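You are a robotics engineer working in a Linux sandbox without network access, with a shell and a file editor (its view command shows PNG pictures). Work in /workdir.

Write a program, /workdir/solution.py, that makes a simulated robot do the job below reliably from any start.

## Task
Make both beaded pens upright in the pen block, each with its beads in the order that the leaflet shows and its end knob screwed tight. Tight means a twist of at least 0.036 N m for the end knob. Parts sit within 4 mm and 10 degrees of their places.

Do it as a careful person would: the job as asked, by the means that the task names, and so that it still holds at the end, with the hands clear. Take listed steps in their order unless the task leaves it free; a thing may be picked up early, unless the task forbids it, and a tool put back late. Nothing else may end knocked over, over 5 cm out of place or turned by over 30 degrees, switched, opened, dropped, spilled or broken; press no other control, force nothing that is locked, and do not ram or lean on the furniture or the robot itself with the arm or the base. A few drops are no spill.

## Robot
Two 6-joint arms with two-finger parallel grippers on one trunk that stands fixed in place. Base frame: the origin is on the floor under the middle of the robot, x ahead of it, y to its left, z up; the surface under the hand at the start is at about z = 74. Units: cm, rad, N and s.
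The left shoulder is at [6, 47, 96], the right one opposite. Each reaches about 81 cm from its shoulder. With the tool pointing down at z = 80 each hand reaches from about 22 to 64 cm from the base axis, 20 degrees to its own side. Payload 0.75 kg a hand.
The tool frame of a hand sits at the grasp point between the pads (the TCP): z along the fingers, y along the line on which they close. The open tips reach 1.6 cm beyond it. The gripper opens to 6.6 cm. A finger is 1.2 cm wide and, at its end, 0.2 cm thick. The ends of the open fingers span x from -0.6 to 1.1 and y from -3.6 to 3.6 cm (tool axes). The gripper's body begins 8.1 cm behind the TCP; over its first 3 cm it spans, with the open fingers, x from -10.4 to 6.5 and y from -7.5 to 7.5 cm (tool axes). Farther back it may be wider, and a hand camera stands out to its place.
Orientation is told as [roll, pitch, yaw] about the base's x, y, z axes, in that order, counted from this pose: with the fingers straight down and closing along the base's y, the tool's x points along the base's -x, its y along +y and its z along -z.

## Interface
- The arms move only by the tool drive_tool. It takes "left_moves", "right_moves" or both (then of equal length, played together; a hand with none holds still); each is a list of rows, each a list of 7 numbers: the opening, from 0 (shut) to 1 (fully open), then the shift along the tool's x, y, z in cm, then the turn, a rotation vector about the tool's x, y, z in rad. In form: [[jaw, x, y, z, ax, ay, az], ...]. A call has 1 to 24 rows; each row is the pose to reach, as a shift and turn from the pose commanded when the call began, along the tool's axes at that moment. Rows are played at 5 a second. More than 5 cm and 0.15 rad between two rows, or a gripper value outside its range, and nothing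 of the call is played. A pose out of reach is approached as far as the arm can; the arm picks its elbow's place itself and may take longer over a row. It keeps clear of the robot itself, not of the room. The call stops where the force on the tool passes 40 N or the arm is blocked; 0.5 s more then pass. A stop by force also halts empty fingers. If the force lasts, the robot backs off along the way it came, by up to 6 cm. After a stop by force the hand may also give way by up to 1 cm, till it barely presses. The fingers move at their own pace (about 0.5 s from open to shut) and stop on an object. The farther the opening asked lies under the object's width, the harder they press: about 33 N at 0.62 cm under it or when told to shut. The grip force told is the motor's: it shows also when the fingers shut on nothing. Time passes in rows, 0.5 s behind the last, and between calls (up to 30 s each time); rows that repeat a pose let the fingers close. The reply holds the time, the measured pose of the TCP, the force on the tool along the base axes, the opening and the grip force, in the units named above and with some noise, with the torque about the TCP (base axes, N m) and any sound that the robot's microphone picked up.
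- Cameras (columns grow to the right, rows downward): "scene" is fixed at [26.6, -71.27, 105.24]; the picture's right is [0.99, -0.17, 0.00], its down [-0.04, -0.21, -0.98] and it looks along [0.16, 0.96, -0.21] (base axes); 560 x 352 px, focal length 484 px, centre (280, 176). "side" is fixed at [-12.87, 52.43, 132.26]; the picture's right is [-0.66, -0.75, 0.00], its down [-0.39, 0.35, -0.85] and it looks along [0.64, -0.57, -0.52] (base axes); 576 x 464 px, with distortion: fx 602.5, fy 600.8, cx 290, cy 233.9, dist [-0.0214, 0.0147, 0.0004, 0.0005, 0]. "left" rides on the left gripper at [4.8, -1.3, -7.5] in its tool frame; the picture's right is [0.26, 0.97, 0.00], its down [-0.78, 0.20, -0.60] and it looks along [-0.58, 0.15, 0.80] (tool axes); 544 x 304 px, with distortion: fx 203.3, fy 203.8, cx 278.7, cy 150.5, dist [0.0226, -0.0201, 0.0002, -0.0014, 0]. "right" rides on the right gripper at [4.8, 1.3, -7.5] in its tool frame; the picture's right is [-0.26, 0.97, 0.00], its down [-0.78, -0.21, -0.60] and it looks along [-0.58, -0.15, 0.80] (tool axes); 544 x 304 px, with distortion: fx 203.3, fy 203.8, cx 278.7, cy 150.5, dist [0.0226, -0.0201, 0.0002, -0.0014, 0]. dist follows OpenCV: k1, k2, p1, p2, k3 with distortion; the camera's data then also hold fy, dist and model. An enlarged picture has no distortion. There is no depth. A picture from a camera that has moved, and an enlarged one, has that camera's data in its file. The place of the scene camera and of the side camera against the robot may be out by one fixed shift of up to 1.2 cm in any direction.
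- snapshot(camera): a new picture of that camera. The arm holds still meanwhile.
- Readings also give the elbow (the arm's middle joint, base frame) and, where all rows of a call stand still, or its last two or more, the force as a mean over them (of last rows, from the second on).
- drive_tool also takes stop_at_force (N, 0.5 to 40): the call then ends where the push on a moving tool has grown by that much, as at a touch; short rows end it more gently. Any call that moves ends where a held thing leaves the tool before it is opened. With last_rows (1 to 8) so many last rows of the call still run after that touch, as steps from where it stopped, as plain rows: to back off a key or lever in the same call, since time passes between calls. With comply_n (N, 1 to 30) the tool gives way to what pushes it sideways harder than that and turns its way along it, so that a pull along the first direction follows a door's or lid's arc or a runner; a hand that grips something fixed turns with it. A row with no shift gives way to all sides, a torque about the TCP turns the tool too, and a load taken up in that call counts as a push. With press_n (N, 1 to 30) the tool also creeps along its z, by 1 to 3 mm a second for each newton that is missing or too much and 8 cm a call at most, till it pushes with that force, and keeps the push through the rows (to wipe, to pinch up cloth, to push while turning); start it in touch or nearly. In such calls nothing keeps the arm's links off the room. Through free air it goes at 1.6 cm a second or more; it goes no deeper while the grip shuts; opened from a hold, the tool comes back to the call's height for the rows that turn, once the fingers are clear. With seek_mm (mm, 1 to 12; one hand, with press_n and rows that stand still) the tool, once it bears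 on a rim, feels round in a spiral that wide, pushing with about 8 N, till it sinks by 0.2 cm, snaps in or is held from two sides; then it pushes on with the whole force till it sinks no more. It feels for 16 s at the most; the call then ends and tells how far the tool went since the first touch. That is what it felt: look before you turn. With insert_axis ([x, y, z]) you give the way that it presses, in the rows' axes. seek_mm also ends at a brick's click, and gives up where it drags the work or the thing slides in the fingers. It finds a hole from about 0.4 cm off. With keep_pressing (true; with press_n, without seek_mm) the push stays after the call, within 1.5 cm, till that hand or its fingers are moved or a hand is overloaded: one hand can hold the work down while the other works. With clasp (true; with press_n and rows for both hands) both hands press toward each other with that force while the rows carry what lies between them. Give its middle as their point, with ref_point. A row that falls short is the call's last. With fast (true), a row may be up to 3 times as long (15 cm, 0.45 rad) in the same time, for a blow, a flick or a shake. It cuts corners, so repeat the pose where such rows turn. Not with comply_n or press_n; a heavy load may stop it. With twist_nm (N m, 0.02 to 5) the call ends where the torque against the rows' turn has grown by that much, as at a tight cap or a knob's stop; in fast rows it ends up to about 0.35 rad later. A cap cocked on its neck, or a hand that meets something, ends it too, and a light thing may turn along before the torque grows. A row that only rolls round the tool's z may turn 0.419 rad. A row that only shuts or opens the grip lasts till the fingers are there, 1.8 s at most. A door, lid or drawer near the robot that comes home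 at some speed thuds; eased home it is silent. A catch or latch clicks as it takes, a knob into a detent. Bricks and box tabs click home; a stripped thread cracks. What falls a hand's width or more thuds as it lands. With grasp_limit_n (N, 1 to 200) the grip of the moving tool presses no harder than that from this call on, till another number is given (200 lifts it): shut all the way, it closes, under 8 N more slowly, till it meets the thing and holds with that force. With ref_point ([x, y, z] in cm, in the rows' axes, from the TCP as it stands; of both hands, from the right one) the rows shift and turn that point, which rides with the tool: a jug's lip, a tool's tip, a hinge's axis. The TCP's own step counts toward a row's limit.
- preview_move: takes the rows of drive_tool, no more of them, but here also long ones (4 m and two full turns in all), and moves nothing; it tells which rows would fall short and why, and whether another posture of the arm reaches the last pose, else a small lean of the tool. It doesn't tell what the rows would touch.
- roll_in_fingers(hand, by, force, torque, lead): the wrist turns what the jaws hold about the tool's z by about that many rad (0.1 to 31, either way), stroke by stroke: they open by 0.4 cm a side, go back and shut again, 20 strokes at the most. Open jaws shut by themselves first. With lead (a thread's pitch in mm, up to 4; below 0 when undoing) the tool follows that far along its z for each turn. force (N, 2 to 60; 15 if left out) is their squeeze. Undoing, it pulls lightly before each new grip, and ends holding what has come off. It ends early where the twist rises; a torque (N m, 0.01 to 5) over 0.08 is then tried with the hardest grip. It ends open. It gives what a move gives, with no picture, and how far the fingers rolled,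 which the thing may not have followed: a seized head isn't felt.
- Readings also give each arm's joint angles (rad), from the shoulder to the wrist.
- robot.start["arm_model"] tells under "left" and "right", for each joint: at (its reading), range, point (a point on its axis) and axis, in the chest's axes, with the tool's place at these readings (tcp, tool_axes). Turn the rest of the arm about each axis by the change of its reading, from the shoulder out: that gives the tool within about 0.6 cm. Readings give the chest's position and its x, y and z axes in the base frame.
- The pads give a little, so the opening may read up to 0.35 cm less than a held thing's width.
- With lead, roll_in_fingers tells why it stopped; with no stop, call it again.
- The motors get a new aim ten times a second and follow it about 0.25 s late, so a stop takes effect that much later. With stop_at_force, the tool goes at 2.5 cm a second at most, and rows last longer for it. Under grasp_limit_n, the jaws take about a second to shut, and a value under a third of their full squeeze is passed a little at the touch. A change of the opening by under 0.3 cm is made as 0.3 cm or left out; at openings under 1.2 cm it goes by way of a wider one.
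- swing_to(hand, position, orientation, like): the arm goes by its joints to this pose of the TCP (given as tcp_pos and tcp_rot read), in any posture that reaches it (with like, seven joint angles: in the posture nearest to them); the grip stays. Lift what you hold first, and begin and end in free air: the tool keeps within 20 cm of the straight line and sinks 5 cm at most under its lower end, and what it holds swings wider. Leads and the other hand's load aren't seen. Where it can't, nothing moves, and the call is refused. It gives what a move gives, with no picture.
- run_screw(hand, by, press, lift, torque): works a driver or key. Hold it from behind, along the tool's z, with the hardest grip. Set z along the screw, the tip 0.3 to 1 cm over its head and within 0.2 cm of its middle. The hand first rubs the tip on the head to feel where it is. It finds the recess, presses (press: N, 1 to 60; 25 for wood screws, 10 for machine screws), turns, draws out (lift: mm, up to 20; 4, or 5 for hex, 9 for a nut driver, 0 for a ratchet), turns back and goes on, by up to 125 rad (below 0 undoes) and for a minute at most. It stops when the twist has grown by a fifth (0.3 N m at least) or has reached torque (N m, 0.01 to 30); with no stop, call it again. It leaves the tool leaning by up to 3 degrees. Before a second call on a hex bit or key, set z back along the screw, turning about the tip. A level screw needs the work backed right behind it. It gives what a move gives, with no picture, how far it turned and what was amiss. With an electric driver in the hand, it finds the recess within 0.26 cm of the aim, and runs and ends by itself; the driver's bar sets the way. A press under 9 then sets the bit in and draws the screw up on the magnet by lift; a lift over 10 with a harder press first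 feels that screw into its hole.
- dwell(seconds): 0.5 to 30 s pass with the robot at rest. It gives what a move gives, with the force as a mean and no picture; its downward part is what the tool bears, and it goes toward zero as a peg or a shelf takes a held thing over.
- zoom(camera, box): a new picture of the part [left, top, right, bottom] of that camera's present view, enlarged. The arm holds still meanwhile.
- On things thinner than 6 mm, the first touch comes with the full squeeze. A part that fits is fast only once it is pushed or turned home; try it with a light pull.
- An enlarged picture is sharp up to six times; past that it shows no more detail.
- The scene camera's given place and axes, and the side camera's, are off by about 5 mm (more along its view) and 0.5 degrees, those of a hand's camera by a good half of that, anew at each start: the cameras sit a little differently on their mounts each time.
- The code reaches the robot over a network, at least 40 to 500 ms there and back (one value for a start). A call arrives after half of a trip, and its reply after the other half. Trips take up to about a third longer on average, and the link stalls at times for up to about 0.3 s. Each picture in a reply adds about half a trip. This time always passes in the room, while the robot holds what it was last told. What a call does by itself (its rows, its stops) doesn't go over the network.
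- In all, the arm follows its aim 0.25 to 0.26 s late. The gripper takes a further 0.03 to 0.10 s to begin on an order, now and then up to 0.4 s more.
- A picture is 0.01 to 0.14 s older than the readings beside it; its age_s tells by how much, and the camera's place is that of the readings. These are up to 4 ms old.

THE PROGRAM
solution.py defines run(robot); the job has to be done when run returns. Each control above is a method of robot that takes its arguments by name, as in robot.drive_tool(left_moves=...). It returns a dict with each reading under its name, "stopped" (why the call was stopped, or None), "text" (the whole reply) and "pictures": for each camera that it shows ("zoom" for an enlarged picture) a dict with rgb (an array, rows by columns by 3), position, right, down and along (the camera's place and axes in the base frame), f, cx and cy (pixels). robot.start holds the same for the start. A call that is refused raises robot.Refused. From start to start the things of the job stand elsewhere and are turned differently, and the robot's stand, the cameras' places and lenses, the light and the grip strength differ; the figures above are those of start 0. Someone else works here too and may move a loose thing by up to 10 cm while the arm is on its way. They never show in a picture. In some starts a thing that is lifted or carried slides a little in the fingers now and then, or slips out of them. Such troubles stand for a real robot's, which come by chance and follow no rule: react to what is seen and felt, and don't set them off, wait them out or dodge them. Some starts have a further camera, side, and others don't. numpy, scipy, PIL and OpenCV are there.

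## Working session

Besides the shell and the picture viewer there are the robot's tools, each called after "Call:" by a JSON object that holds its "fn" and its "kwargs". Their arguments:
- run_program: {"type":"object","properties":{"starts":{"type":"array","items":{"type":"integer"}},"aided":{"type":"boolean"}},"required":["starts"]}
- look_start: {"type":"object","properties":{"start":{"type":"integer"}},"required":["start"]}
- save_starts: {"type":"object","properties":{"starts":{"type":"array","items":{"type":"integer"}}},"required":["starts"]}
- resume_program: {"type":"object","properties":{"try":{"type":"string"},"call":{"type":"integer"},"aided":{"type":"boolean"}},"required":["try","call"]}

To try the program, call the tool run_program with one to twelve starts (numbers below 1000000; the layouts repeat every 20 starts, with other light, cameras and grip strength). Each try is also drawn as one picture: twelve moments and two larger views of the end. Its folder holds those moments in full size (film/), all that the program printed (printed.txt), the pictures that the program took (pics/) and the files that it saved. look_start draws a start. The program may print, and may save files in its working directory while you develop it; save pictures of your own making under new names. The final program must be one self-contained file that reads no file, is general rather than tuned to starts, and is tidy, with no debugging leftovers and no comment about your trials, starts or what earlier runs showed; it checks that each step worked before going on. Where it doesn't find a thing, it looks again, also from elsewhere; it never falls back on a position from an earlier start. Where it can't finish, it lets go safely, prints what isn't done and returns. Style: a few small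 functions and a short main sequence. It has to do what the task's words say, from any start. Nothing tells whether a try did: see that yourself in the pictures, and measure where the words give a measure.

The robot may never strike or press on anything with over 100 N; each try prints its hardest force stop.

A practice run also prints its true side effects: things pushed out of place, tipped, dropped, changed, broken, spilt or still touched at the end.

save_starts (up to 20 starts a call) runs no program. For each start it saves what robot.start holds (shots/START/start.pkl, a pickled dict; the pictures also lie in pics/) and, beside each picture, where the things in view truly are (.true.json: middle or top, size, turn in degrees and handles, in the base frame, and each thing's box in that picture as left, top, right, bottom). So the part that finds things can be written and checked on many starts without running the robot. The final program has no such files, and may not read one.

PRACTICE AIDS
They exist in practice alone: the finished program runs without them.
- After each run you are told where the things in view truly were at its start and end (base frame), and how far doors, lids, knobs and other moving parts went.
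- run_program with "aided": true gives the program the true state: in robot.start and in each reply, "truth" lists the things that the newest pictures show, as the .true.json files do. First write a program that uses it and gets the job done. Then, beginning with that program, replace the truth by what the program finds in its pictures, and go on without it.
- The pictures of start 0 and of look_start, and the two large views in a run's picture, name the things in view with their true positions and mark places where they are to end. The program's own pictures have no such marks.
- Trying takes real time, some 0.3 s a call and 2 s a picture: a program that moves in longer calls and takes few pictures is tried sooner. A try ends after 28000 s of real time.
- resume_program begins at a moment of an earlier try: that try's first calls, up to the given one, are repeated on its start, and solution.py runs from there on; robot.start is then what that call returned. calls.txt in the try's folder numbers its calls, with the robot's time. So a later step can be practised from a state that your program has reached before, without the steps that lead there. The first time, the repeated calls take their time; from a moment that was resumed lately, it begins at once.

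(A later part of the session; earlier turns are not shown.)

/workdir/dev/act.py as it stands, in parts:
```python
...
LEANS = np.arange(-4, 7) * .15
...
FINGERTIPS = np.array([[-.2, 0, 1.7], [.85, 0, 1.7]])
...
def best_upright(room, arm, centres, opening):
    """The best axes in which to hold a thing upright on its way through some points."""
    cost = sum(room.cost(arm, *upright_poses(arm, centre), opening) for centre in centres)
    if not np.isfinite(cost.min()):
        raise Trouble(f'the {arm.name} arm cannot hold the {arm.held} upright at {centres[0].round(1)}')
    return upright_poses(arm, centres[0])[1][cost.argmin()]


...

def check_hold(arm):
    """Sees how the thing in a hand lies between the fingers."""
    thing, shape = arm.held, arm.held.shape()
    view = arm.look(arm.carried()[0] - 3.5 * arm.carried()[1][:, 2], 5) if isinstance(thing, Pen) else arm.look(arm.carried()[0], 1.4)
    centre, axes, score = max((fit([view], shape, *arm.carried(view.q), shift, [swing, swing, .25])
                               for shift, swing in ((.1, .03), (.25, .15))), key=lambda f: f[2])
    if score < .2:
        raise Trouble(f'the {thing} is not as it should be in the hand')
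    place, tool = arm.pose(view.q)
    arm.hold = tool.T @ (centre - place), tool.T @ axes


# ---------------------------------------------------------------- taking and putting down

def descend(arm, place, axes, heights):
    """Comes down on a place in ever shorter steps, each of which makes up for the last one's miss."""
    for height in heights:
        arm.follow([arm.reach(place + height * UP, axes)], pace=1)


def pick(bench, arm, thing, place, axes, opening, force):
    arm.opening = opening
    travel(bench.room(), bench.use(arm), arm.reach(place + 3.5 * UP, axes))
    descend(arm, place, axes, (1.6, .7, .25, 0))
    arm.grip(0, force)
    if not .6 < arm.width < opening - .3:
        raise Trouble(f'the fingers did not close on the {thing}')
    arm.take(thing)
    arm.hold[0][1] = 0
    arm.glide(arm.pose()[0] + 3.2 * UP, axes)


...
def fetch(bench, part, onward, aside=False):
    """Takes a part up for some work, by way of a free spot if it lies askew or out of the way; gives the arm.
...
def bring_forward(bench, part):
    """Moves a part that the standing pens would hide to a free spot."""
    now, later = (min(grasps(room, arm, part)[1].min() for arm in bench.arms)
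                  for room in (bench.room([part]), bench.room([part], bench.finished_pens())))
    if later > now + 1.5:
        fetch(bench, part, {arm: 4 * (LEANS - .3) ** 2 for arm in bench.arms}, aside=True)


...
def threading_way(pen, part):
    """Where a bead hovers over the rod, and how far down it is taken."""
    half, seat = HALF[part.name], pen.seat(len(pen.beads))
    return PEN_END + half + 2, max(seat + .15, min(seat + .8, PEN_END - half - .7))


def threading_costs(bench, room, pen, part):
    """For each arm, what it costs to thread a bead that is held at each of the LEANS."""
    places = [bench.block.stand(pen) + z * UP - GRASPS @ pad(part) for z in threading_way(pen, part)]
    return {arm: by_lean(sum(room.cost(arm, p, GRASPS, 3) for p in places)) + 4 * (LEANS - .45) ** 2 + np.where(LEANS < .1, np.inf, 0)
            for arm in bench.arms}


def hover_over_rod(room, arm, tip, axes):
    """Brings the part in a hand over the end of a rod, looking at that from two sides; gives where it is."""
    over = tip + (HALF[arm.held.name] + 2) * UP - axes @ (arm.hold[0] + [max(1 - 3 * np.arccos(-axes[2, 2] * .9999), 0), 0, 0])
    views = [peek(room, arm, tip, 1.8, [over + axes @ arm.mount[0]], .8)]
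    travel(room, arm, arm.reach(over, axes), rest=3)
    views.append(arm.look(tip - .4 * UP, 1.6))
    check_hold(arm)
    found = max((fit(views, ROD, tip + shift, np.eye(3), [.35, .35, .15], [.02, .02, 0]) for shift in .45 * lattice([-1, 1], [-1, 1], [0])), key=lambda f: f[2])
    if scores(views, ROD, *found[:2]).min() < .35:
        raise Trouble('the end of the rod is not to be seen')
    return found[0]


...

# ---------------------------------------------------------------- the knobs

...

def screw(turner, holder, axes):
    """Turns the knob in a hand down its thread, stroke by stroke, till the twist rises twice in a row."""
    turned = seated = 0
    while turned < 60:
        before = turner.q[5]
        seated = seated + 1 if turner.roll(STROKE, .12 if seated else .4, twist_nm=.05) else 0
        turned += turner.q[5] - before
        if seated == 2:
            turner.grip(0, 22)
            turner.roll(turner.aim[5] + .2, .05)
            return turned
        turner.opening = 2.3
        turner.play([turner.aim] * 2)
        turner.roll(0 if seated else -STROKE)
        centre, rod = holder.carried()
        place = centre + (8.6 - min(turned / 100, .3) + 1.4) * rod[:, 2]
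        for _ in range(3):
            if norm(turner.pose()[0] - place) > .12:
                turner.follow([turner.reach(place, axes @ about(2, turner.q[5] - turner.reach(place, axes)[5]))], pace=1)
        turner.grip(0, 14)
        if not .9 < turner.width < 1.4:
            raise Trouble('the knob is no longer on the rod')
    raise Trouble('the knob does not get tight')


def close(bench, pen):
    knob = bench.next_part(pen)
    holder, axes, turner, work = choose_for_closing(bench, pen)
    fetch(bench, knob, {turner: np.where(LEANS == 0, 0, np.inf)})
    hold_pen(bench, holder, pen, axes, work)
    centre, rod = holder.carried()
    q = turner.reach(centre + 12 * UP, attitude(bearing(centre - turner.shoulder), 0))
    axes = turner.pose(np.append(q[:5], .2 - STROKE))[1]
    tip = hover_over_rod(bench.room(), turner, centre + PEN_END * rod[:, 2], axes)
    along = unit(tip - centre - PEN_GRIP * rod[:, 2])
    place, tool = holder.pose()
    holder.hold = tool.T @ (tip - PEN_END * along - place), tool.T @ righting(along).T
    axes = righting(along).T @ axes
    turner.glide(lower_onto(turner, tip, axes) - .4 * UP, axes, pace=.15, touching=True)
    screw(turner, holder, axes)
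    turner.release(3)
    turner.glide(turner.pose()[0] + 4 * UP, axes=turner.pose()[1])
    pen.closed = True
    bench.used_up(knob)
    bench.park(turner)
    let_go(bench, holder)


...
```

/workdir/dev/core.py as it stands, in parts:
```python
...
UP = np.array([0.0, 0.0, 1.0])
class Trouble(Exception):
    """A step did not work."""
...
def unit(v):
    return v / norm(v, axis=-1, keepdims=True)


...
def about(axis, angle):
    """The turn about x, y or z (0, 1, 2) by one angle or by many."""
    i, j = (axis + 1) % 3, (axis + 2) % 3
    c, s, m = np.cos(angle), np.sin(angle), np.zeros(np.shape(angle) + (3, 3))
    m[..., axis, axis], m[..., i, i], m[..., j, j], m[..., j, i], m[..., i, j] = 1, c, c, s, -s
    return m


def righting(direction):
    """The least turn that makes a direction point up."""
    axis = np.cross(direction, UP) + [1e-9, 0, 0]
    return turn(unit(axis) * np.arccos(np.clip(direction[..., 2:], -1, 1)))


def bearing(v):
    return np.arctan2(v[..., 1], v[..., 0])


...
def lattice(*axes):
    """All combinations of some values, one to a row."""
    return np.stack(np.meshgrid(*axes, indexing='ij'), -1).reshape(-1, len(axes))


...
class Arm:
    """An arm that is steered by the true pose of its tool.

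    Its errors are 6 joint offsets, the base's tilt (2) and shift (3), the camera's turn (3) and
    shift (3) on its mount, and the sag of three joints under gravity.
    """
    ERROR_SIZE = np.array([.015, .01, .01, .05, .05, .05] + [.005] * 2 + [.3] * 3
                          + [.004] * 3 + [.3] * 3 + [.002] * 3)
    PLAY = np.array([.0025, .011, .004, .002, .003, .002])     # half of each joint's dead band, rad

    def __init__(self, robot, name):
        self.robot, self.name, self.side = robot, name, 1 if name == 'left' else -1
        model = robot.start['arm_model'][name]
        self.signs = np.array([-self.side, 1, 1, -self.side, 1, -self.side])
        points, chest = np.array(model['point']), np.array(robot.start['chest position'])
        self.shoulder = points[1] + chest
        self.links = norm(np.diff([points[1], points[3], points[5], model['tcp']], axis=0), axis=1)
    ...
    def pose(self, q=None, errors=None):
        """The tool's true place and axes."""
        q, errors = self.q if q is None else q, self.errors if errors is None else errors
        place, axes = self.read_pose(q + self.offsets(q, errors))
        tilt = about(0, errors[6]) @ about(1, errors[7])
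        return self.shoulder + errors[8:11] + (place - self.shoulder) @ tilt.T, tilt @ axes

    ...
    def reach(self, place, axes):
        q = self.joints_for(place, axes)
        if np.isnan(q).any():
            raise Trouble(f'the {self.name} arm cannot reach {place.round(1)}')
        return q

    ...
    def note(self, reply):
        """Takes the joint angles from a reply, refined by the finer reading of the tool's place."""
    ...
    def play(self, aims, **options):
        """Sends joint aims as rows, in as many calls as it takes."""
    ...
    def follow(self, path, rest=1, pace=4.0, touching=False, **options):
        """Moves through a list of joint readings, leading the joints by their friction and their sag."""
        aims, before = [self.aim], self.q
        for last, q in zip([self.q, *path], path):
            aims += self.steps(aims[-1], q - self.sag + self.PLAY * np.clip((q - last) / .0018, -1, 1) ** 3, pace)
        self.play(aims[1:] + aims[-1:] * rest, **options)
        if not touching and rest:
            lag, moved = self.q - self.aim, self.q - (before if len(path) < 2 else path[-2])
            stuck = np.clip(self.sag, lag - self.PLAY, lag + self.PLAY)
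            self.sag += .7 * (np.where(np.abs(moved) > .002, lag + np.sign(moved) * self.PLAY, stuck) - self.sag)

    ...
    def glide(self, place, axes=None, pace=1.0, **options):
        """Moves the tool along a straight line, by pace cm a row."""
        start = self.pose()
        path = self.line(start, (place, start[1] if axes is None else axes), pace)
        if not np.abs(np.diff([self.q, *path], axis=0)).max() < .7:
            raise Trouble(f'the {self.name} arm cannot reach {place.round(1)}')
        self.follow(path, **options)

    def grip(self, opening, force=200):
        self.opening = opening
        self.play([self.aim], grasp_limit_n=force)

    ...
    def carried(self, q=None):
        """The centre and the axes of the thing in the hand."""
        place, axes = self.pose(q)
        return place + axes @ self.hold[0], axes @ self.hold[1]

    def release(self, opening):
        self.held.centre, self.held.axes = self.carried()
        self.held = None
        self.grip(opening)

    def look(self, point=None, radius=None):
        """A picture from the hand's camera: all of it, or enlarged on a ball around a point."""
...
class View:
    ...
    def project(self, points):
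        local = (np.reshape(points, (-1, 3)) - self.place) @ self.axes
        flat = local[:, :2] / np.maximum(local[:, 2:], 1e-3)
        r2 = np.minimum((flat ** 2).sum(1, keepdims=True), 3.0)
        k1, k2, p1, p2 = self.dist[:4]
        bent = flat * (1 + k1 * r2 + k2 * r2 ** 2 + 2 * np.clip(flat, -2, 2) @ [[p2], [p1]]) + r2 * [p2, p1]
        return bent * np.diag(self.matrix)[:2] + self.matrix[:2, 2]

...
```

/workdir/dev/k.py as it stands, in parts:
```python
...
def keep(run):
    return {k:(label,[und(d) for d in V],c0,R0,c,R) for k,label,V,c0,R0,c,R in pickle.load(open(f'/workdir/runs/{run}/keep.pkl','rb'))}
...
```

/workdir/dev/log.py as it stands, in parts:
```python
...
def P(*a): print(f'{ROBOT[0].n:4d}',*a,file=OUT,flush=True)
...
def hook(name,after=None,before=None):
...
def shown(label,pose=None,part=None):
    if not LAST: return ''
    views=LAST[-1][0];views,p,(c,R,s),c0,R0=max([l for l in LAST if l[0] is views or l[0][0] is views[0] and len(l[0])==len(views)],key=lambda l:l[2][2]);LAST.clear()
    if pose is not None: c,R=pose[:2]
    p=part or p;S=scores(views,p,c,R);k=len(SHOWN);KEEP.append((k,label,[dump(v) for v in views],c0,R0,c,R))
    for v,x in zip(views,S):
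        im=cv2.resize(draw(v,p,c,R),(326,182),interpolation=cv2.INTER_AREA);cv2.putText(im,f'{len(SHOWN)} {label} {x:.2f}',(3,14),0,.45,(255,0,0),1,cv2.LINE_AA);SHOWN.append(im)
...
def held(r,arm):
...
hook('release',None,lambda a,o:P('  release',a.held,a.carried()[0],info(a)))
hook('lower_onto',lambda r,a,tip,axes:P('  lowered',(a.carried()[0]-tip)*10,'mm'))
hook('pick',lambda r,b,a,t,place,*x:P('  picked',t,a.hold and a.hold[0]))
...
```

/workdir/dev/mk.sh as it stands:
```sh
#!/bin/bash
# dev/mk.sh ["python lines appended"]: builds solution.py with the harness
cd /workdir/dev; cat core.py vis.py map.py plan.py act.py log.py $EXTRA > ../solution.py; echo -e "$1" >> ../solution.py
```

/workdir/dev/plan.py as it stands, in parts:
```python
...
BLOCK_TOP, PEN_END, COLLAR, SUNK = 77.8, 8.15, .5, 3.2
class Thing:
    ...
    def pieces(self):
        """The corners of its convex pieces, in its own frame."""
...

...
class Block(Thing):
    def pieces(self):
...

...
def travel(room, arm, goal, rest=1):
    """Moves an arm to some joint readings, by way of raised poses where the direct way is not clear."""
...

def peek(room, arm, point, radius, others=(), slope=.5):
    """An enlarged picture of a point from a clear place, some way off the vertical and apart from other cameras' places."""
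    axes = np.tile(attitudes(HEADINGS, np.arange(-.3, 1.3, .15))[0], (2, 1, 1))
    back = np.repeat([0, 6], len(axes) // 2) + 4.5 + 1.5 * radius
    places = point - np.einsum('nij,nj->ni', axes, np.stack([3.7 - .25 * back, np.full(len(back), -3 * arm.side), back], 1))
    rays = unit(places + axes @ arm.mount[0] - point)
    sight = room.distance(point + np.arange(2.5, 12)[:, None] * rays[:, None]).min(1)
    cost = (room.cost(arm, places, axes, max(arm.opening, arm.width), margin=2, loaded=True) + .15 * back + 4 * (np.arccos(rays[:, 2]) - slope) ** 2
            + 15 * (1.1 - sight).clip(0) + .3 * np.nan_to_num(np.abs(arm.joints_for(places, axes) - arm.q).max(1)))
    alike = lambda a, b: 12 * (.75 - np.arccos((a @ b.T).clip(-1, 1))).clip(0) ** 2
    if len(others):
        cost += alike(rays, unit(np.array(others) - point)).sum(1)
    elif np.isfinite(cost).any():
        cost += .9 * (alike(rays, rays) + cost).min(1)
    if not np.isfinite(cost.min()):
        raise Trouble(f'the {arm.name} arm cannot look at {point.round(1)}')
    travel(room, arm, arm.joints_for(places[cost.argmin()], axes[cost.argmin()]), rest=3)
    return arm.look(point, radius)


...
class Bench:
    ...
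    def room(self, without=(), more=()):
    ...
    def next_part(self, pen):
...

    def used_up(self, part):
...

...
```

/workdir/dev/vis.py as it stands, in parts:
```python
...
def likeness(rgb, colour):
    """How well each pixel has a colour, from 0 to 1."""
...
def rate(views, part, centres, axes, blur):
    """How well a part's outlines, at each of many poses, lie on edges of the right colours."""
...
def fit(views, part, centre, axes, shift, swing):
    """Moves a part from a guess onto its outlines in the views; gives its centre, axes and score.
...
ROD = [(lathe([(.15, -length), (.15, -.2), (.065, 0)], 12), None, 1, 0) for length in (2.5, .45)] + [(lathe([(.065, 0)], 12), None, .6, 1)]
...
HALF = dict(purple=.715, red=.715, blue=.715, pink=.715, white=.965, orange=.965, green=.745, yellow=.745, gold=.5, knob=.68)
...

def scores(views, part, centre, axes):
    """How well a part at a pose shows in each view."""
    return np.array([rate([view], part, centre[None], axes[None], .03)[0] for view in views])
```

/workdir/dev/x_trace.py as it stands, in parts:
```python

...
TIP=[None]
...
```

View /workdir/v/a.jpg

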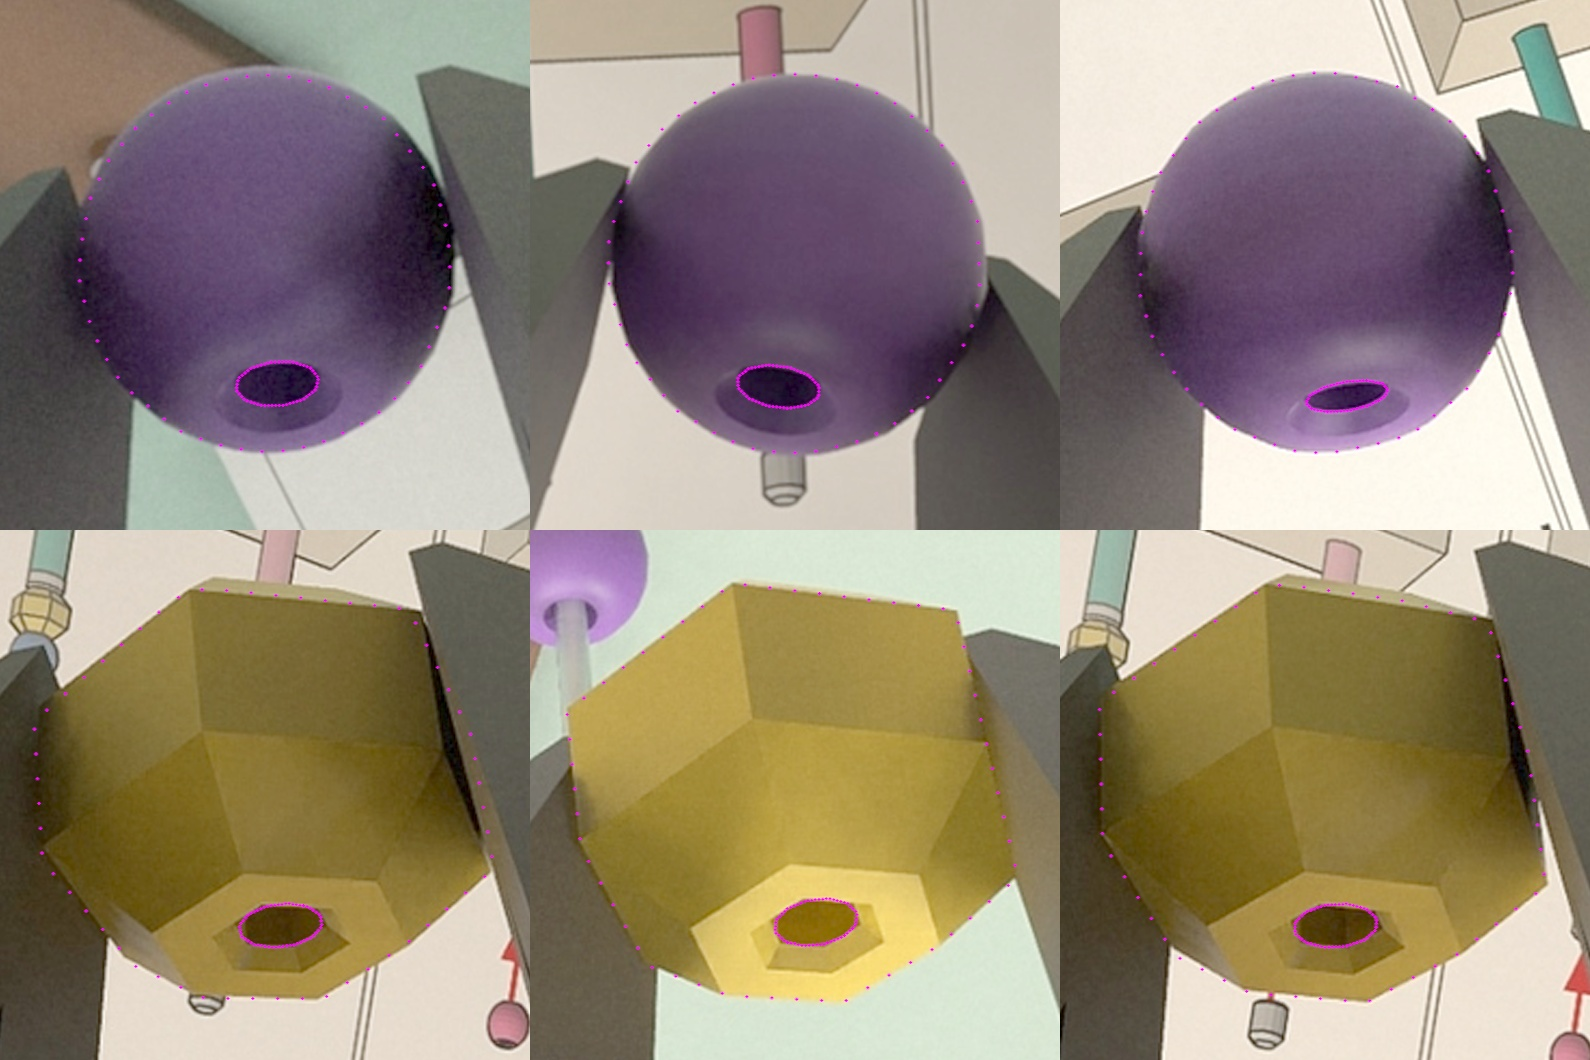

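```bash
cd /workdir; cat > /tmp/a.py <<'E'
exec(open('/workdir/dev/k.py').read())
for run,k in (('029_start0',19),('029_start0',26),('029_start8',19),('029_start5',19),('029_start5',26),('030_start0',3)):
    l,V,c0,R0,c,R=keep(run)[k];print(run,k,c)
    for part in (ROD,):
      out=[];P=[]
      for d in np.arange(-.15,.31,.05):
        r=fit(V,part,c+d*UP,R,[.06,.06,.001],[.01,.01,0]);out.append([rate(V,part,r[0][None],r[1][None],b)[0] for b in (.01,.02,.03)]);P.append(r[0]-c)
      print(np.array(out).T);print(np.array(P).T[:2])
E
dev/py /tmp/a.py
```

```text
029_start0 19 [51.33  5.39 90.88]
[[0.56 0.56 0.59 0.67 0.61 0.56 0.45 0.54 0.55 0.35]
 [0.6  0.59 0.62 0.7  0.65 0.59 0.48 0.57 0.56 0.36]
 [0.67 0.66 0.7  0.74 0.71 0.66 0.54 0.61 0.58 0.38]]
[[ 0.   -0.    0.02 -0.   -0.   -0.   -0.01 -0.03 -0.04 -0.  ]
 [-0.    0.01 -0.02 -0.    0.03  0.06  0.02  0.19  0.24  0.01]]
029_start0 26 [51.3  -2.39 90.88]
[[0.61 0.61 0.64 0.74 0.65 0.55 0.56 0.52 0.5  0.47]
 [0.64 0.65 0.67 0.77 0.7  0.59 0.59 0.55 0.52 0.5 ]
 [0.72 0.73 0.76 0.8  0.78 0.67 0.64 0.61 0.59 0.56]]
[[ 0.01 -0.01  0.04 -0.   -0.03 -0.04 -0.    0.03  0.04  0.05]
 [ 0.01  0.    0.02 -0.   -0.01 -0.02  0.    0.02  0.03  0.03]]
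029_start8 19 [ 35.68 -12.25  90.82]
[[0.51 0.53 0.52 0.56 0.55 0.49 0.4  0.39 0.39 0.37]
 [0.54 0.57 0.56 0.6  0.59 0.53 0.44 0.42 0.41 0.4 ]
 [0.6  0.62 0.63 0.66 0.65 0.61 0.51 0.46 0.45 0.43]]
[[-0.1  -0.06 -0.03 -0.    0.04  0.07  0.01 -0.01 -0.03 -0.06]
 [ 0.12  0.08  0.03 -0.   -0.04 -0.07  0.    0.05  0.08  0.11]]
029_start5 19 [42.66 -6.62 90.75]
[[0.55 0.57 0.57 0.6  0.57 0.63 0.56 0.47 0.41 0.37]
 [0.58 0.6  0.62 0.64 0.62 0.66 0.6  0.5  0.44 0.39]
 [0.64 0.66 0.68 0.7  0.68 0.7  0.65 0.55 0.48 0.42]]
[[-0.01  0.   -0.01 -0.   -0.03  0.   -0.02  0.    0.   -0.  ]
 [ 0.01  0.    0.01  0.    0.03  0.01  0.01  0.    0.    0.01]]
029_start5 26 [ 42.77 -14.68  90.87]
[[0.63 0.62 0.61 0.65 0.64 0.59 0.5  0.44 0.4  0.37]
 [0.65 0.65 0.63 0.67 0.67 0.62 0.54 0.46 0.42 0.38]
 [0.71 0.71 0.7  0.73 0.72 0.67 0.61 0.5  0.45 0.41]]
[[-0.01 -0.01 -0.02  0.   -0.   -0.02 -0.03 -0.08 -0.   -0.01]
 [ 0.01 -0.01  0.01  0.   -0.   -0.01 -0.03 -0.07 -0.01 -0.01]]
030_start0 3 [51.33 -2.38 90.88]
[[0.59 0.61 0.65 0.69 0.63 0.57 0.55 0.56 0.55 0.53]
 [0.62 0.64 0.68 0.73 0.68 0.6  0.59 0.59 0.56 0.56]
 [0.68 0.7  0.74 0.8  0.75 0.68 0.67 0.66 0.61 0.6 ]]
[[ 0.    0.07  0.01  0.   -0.05 -0.01  0.06  0.03 -0.01  0.02]
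 [ 0.    0.04  0.   -0.   -0.02 -0.    0.01  0.   -0.   -0.01]]
```

```bash
cd /workdir; cat > /tmp/ed.py <<'E'
import sys
def sub(f,a,b,n=1):
    p=f'/workdir/dev/{f}.py';s=open(p).read()
    assert s.count(a)>=1,(f,a)
    assert n!=1 or s.count(a)==1,(f,a,s.count(a))
    open(p,'w').write(s.replace(a,b))
def between(f,a,z,b):
    p=f'/workdir/dev/{f}.py';s=open(p).read();i=s.index(a);j=s.index(z,i+1) if z else len(s)
    open(p,'w').write(s[:i]+b+s[j:])
E
cp /tmp/ed.py dev/ed.py; git init -q . 2>/dev/null; printf 'runs\nshots\nv\npics\nstart0\n' > .gitignore; git add -A >/dev/null 2>&1; git commit -qm first >/dev/null 2>&1
cat > /tmp/e.py <<'E'
from ed import *
sub('core',"PLAY = np.array([.0025, .011, .004, .002, .003, .002])     # half of each joint's dead band, rad",
"""PLAY = np.array([.0025, .014, .005, .003, .003, .002])     # half of each joint's dead band, rad
    FINE = np.array([.04, 1, .08, 1, 1, 0])                    # how fit each joint is for small moves""")
sub('core',"    def grip(self, opening","""    def nudge(self, point, shift, **options):
        \"\"\"Shifts a point of the tool a little, mostly by the shoulder and the wrist, while friction holds the other joints.\"\"\"
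        places, axes = self.pose(self.q + 1e-4 * np.eye(7, 6, -1))
        moved = places + axes @ point
        slope = (moved[1:] - moved[0]).T / 1e-4 * self.FINE
        self.follow([self.q + self.FINE * (np.linalg.pinv(slope) @ shift)], pace=.6, **options)

    def grip(self, opening""")
sub('core',"self.sag += .7 *","self.sag += .8 *")
sub('vis',"def scores(views","""def filled(view, thing):
    \"\"\"The share of a bead's outline that is filled with its colour.\"\"\"
    mask = np.zeros(view.rgb.shape[:2], np.uint8)
    corners = view.project(thing.centre + .85 * thing.pieces()[0] @ thing.axes.T)
    cv2.fillConvexPoly(mask, cv2.convexHull(corners.astype(np.int32)), 1)
    return cv2.mean(likeness(view.rgb, thing.name), mask)[0]


def scores(views""")
sub('plan',"""    alike = lambda a, b: 12 * (.75 - np.arccos((a @ b.T).clip(-1, 1))).clip(0) ** 2
""","")
sub('plan',"def peek(",'''def alike(rays, others):
    """How little some lines of sight add to others: most if they run together, least if they cross from above."""
    return 12 * (.75 - np.arccos((rays @ others.T).clip(-1, 1))).clip(0) ** 2 + 2 * np.cos(bearing(rays)[:, None] - bearing(others)) ** 2


def peek(''')
between('act',"def check_hold","# ---------------------------------------------------------------- taking",'''def check_hold(arm):
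    """Sees how the thing in a hand lies between the fingers; its distance from the camera counts only if it has slid."""
    thing, shape = arm.held, arm.held.shape()
    view = arm.look(arm.carried()[0] - 3.5 * arm.carried()[1][:, 2], 5) if isinstance(thing, Pen) else arm.look(arm.carried()[0], 1.4)
    before = arm.carried(view.q)
    near, far = (fit([view], shape, *before, shift, [swing, swing, .25]) for shift, swing in ((.08, .025), (.3, .2)))
    centre, axes, score = far if far[2] > near[2] + .07 else near
    if score < .2:
        raise Trouble(f'the {thing} is not as it should be in the hand')
    ray = unit(centre - view.place)
    if score == near[2]:
        centre = centre - .75 * ray * ((centre - before[0]) @ ray)
    place, tool = arm.pose(view.q)
    arm.hold = tool.T @ (centre - place), tool.T @ axes


''')
sub('act',"def pick(bench",'''def home_in(arm, point, goal, tolerance):
    """Lowers a point of the tool to a goal just below, and trims it sideways; tells whether it got there."""
    for _ in range(7):
        place, axes = arm.pose()
        miss = goal - place - axes @ point
        if norm(miss[:2]) < tolerance and miss[2] > -.15:
            return miss[2] < .25
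        arm.nudge(point, np.minimum(miss, [9, 9, 0]))
    return False


def touch_down(arm, place, axes):
    """Brings the fingertips straight down to where they are at a pose of the tool."""
    tips = place + axes @ FINGERTIPS.mean(0)
    descend(arm, place, axes, (2.2, 1.4))
    home_in(arm, FINGERTIPS.mean(0), tips + .7 * UP, .12)
    home_in(arm, FINGERTIPS.mean(0), tips + .05 * UP, .15)


def pick(bench''')
sub('act',"descend(arm, place, axes, (1.6, .7, .25, 0))","touch_down(arm, place, axes)",3)
sub('act',"4 * (LEANS - .45) ** 2","4 * (LEANS - .3) ** 2")
between('act',"def hover_over_rod","# ---------------------------------------------------------------- the knobs",'''def hover_over_rod(room, arm, tip, axes, doubt):
    """Brings the part in a hand over the end of a rod, looking at that from two sides; gives where it is.

    doubt tells how far off the rod's height may be.
    """
    over = tip + (HALF[arm.held.name] + 2) * UP - axes @ (arm.hold[0] + [max(1 - 3 * np.arccos(-axes[2, 2] * .9999), 0), 0, 0])
    views = [peek(room, arm, tip, 1.8, [over + axes @ arm.mount[0]], .7)]
    travel(room, arm, arm.reach(over, axes), rest=3)
    views.append(arm.look(tip - .4 * UP, 1.6))
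    check_hold(arm)
    found = max((fit(views, ROD, tip + shift, np.eye(3), [.35, .35, doubt], [.02, .02, 0]) for shift in .45 * lattice([-1, 1], [-1, 1], [0])), key=lambda f: f[2])
    guess = np.append(found[0][:2], tip[2])
    found = max((fit(views, ROD, guess + z * doubt * UP, found[1], [.06, .06, doubt / 2], [.01, .01, 0]) for z in (0, -1, 1)), key=lambda f: f[2])
    if scores(views, ROD, *found[:2]).min() < .35:
        raise Trouble('the end of the rod is not to be seen')
    return found[0]


def lower_onto(arm, tip, axes, tolerance):
    """Lowers the part in a hand till its bore is just over a rod's end."""
    meeting = tip + HALF[arm.held.name] * UP
    for _ in range(3):
        descend(arm, meeting - axes @ arm.hold[0], axes, (1.7, 1.2))
        if home_in(arm, arm.hold[0], meeting + .7 * UP, .1) and home_in(arm, arm.hold[0], meeting + .35 * UP, tolerance):
            return
    raise Trouble(f'the {arm.held} does not come to rest over the rod')


def slip_over(bench, arm, pen):
    """Gets the bead in a hand onto a rod, with a light push that it must give way to; gives the rod's end and the tool's axes."""
    stand, half = bench.block.stand(pen), HALF[arm.held.name]
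    for _ in range(3):
        axes = best_upright(bench.room([pen]), arm, [stand + z * UP for z in threading_way(pen, arm.held)], 3)
        tip = hover_over_rod(bench.room(), arm, stand + (PEN_END - .02) * UP, axes, .05)
        axes = righting(axes @ arm.hold[1][:, 2]) @ axes
        lower_onto(arm, tip, axes, .05)
        arm.nudge(arm.hold[0], (tip[2] + half - .9 - arm.carried()[0][2]) * UP, touching=True, rest=3)
        if arm.carried()[0][2] < tip[2] + half - .4:
            return tip, axes
        arm.glide(arm.pose()[0] + 3 * UP, axes)
    raise Trouble(f'the {arm.held} does not go onto the rod')


def thread(bench, pen):
    bead = bench.next_part(pen)
    arm = fetch(bench, bead, threading_costs(bench, bench.room([pen]), pen, bead))
    tip, axes = slip_over(bench, arm, pen)
    stand, low = bench.block.stand(pen), threading_way(pen, bead)[1]
    on_rod = lambda z: np.append(stand[:2] + (tip - stand)[:2] * (z / PEN_END) ** 2, tip[2] - PEN_END + z)
    arm.glide(on_rod(max(low, PEN_END - HALF[bead.name] - 1.5)) - axes @ arm.hold[0], axes, pace=.4, touching=True, rest=3)
    check_through(arm, tip)
    arm.glide(on_rod(low) - axes @ arm.hold[0], axes, pace=.6, touching=True)
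    arm.release(3.4)
    arm.play([arm.aim] * 2)
    seat = np.append(bead.centre[:2], on_rod(pen.seat(len(pen.beads)))[2])
    view = arm.look(seat, 2)
    bead.centre, bead.axes, score = fit([view], bead.shape()[:1], seat, bead.axes, [.25, .25, .1], [.03, .03, .5])
    arm.glide(np.append(arm.pose()[0][:2], tip[2] + 3.5), axes, pace=1.5)
    if score < .25 or filled(view, bead) < .3:
        raise Trouble(f'the {bead} is not on its pen')
    pen.beads.append(bead.name)
    bench.used_up(bead)


def check_through(arm, tip):
    """Sees that the rod has come out of the top of the bead in a hand."""
    centre, axes = arm.carried()
    length = tip[2] - centre[2]
    view = arm.look(centre + length / 2 * axes[:, 2], 1.8)
    found = fit([view], ROD[1:], centre + length * axes[:, 2], axes, [.04, .04, .1], [.03, .03, 0])


''')
sub('act',"tip = hover_over_rod(bench.room(), turner, centre + PEN_END * rod[:, 2], axes)","tip = hover_over_rod(bench.room(), turner, centre + PEN_END * rod[:, 2], axes, .12)")
sub('act',"    turner.glide(lower_onto(turner, tip, axes) - .4 * UP, axes, pace=.15, touching=True)\n","    lower_onto(turner, tip, axes, .03)\n    turner.nudge(turner.hold[0], (tip[2] + HALF['knob'] - .6 - turner.carried()[0][2]) * UP, touching=True, rest=2)\n")
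sub('act',"""        centre, rod = holder.carried()
        place = centre + (8.6 - min(turned / 100, .3) + 1.4) * rod[:, 2]
        for _ in range(3):
            if norm(turner.pose()[0] - place) > .12:
                turner.follow([turner.reach(place, axes @ about(2, turner.q[5] - turner.reach(place, axes)[5]))], pace=1)
""","""        holder.note(turner.reply)
        centre, rod = holder.carried()
        for _ in range(4):
            place, axes = turner.pose()
            miss = centre + (8.7 - min(turned / 100, .4)) * rod[:, 2] - place - axes @ grip
            if norm(miss * [1, 1, .5]) > .1:
                turner.nudge(grip, miss)
""")
sub('act',"    turned = seated = 0\n","    turned, seated, grip = 0, 0, np.array([0, 0, 1.3])\n")
sub('act',"def screw(turner, holder, axes)","def screw(turner, holder)")
sub('act',"screw(turner, holder, axes)","screw(turner, holder)")
sub('log',"hook('lower_onto',lambda r,a,tip,axes:P('  lowered',(a.carried()[0]-tip)*10,'mm'))","""hook('lower_onto',lambda r,a,tip,*x:(TIP.__setitem__(0,tip+HALF[a.held.name]*UP),P('  lowered',(a.carried()[0]-TIP[0])*10,'mm in',ROBOT[0].n-N0[0])),lambda *a:N0.__setitem__(0,ROBOT[0].n))
TIP=[0];N0=[0]
hook('nudge',lambda r,a,*x,**k:k.get('touching') and P('  pushed',(a.carried()[0]-TIP[0])*10,'mm'))
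hook('filled',lambda r,v,t:P(' ',shown('seat'),'filled %.2f'%r))""")
E
dev/py /tmp/e.py; sed -i '/^hook(.lower_onto/d;/^TIP=/d;/^hook(.release/d' dev/x_trace.py; dev/mk.sh
```

```text
(no output)
```

Call:
{"fn": "run_program", "kwargs": {"starts": [0,5,8]}}

```text
start 0: the program ran to its end; ended at 1075 s after 653 calls; force stops 0; side effects: none; picture: runs/033_start0/film.png
truly, at the start (base frame, cm): pen block middle [53.7, 4.7, 75.9], turned 89.0 degrees; round bead middle [42.9, -4.3, 74.7], turned -89.0 degrees; spacer bead middle [38.3, -11.9, 75.8], turned -93.0 degrees; large bead middle [41.1, 8.9, 75.0], turned 41.0 degrees; faceted bead middle [52.2, -8.2, 74.9], turned 163.0 degrees; round bead middle [58.3, -4.9, 74.7], turned -77.0 degrees; pen blank middle [37.4, 23.5, 76.2], turned -84.0 degrees; faceted bead middle [57.0, -14.8, 74.7], turned 14.0 degrees; round bead middle [44.7, -18.4, 75.6], turned 156.0 degrees; large bead middle [35.8, 11.9, 75.0], turned -59.0 degrees; spacer bead middle [48.3, -12.3, 75.8], turned -93.0 degrees; round bead middle [36.7, 5.2, 74.7], turned -139.0 degrees; pen blank middle [38.0, 18.0, 76.2], turned -84.0 degrees; end knob middle [54.0, 16.0, 74.7], turned 14.0 degrees; end knob middle [45.9, 9.1, 74.7], turned -143.0 degrees; spindle knob middle [40.9, 36.5, 75.1], turned -90.0 degrees
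truly, at the end (base frame, cm): pen block middle [53.7, 4.7, 75.9], turned 89.0 degrees; round bead middle [53.5, 8.9, 83.9], turned -89.0 degrees; spacer bead middle [53.6, 0.7, 88.5], turned -26.0 degrees; large bead middle [53.4, 9.0, 86.5], turned -139.0 degrees; faceted bead middle [53.4, 9.1, 88.2], turned 166.0 degrees; round bead middle [27.1, 1.8, 74.7], turned -154.0 degrees; pen blank middle [53.6, 8.9, 82.7], turned 15.0 degrees; faceted bead middle [53.6, 0.7, 83.9], turned 72.0 degrees; round bead middle [53.6, 0.7, 85.4], turned 94.0 degrees; large bead middle [53.6, 0.7, 87.0], turned 29.0 degrees; spacer bead middle [53.5, 9.0, 85.0], turned -163.0 degrees; round bead middle [36.7, 5.2, 74.7], turned -139.0 degrees; pen blank middle [53.6, 0.7, 82.7], turned 53.0 degrees; end knob middle [54.0, 16.0, 74.7], turned 14.0 degrees; end knob middle [45.9, 9.1, 74.7], turned -143.0 degrees; pen rest middle [40.7, 21.2, 75.0], turned -84.0 degrees
the white bead does not come to rest over the rod
the left arm cannot reach [54.3  9.9 94.6]
the left arm stopped: stopped in row 4 (left hand): the arm was blocked (hand on the other arm); the commanded pose is now the measured one
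Not done: the right arm cannot reach [26.7 11.8 93.8]

start 5: the program ran to its end; ended at 1440 s after 786 calls; force stops 0; side effects: none; picture: runs/033_start5/film.png
truly, at the start (base frame, cm): pen block middle [42.8, -10.8, 75.9], turned -89.0 degrees; round bead middle [48.9, -17.7, 74.7], turned 68.0 degrees; spacer bead middle [40.9, -22.4, 75.8], turned -90.0 degrees; large bead middle [30.6, -10.3, 75.0], turned -145.0 degrees; faceted bead middle [36.2, -4.4, 74.7], turned -131.0 degrees; round bead middle [32.3, -27.3, 74.7], turned 169.0 degrees; pen blank middle [43.4, 10.0, 76.2], turned -99.0 degrees; faceted bead middle [50.7, -26.2, 75.6], turned -122.0 degrees; round bead middle [35.3, -14.6, 74.7], turned -149.0 degrees; large bead middle [51.6, -9.4, 75.0], turned -140.0 degrees; spacer bead middle [50.9, -22.4, 75.8], turned -90.0 degrees; round bead middle [61.0, -25.7, 74.7], turned -78.0 degrees; pen blank middle [42.5, 4.4, 76.2], turned -99.0 degrees; end knob middle [29.4, -6.4, 74.7], turned 83.0 degrees; end knob middle [36.6, -8.4, 74.7], turned -83.0 degrees; pen rest middle [46.0, 6.7, 75.0], turned -99.0 degrees
truly, at the end (base frame, cm): pen block middle [42.9, -10.8, 75.9], turned -89.0 degrees; round bead middle [42.6, -6.7, 83.9], turned -40.0 degrees; spacer bead middle [43.0, -14.8, 88.5], turned 107.0 degrees; large bead middle [42.6, -6.7, 86.5], turned 126.0 degrees; faceted bead middle [42.5, -6.7, 88.2], turned -46.0 degrees; round bead middle [42.5, -6.6, 89.6], turned 37.0 degrees; pen blank middle [42.6, -6.7, 82.7], turned 35.0 degrees; faceted bead middle [42.9, -14.8, 83.9], turned 116.0 degrees; round bead middle [43.0, -14.8, 85.4], turned -123.0 degrees; large bead middle [43.0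, -14.8, 87.0], turned 80.0 degrees; spacer bead middle [42.6, -6.7, 85.0], turned -176.0 degrees; round bead middle [42.9, -14.8, 89.6], turned 7.0 degrees; pen blank middle [42.9, -14.8, 82.7], turned 35.0 degrees; end knob middle [29.4, -6.4, 74.7], turned 83.0 degrees; end knob middle [41.3, -9.9, 78.4], turned 13.0 degrees; spacer ring middle [32.4, 26.5, 75.0], turned -90.0 degrees
the green bead does not go onto the rod
the knob is no longer on the rod
the fingers did not close on the knob
there is no way to take the knob upright
the fingers did not close on the knob
Not done: the fingers did not close on the knob

start 8: the program ran to its end; ended at 957 s after 518 calls; force stops 0; side effects: bp pink is still touched; bp knob1 is still touched; picture: runs/033_start8/film.png
truly, at the start (base frame, cm): pen block middle [40.0, -12.6, 75.9], turned -9.0 degrees; round bead middle [35.6, -38.4, 74.7], turned 88.0 degrees; spacer bead middle [37.0, -27.8, 75.8], turned -91.0 degrees; large bead middle [55.3, -13.7, 75.0], turned 133.0 degrees; faceted bead middle [50.6, -20.0, 74.7], turned -126.0 degrees; round bead middle [30.2, -23.5, 74.7], turned -177.0 degrees; pen blank middle [47.7, 6.9, 76.2], turned -72.0 degrees; faceted bead middle [54.3, -20.0, 74.7], turned -16.0 degrees; round bead middle [43.9, -22.2, 74.7], turned 31.0 degrees; large bead middle [30.8, -20.1, 75.0], turned 172.0 degrees; spacer bead middle [47.0, -28.0, 75.8], turned -91.0 degrees; round bead middle [29.6, -33.1, 75.6], turned 67.0 degrees; pen blank middle [49.5, 1.6, 76.2], turned -72.0 degrees; end knob middle [49.5, 15.5, 74.7], turned -136.0 degrees; end knob middle [46.2, -20.6, 74.7], turned 76.0 degrees; yarn peg middle [48.6, 21.7, 79.2], turned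 -90.0 degrees
truly, at the end (base frame, cm): pen block middle [40.1, -12.7, 75.9], turned -9.0 degrees; round bead middle [36.2, -12.5, 83.9], turned -91.0 degrees; spacer bead middle [44.1, -13.7, 88.5], turned -145.0 degrees; large bead middle [36.2, -12.6, 86.5], turned -129.0 degrees; faceted bead middle [36.2, -12.6, 88.2], turned -72.0 degrees; round bead middle [36.3, -12.7, 89.6], turned 21.0 degrees; pen blank middle [36.2, -12.4, 82.7], turned 36.0 degrees; faceted bead middle [44.1, -13.6, 83.9], turned 77.0 degrees; round bead middle [44.1, -13.6, 85.4], turned -4.0 degrees; large bead middle [44.1, -13.6, 87.0], turned 131.0 degrees; spacer bead middle [36.2, -12.5, 85.0], turned 112.0 degrees; round bead middle [44.2, -13.7, 89.6], turned -95.0 degrees; pen blank middle [44.1, -13.5, 82.7], turned 177.0 degrees; end knob middle [49.5, 15.5, 74.7], turned -136.0 degrees; end knob middle [36.9, -12.8, 95.6], turned 24.0 degrees; bead board middle [41.8, -30.5, 74.9], turned -91.0 degrees
the knob does not come to rest over the rod
Not done: the right arm cannot reach [43.2  6.6 80.6]
```

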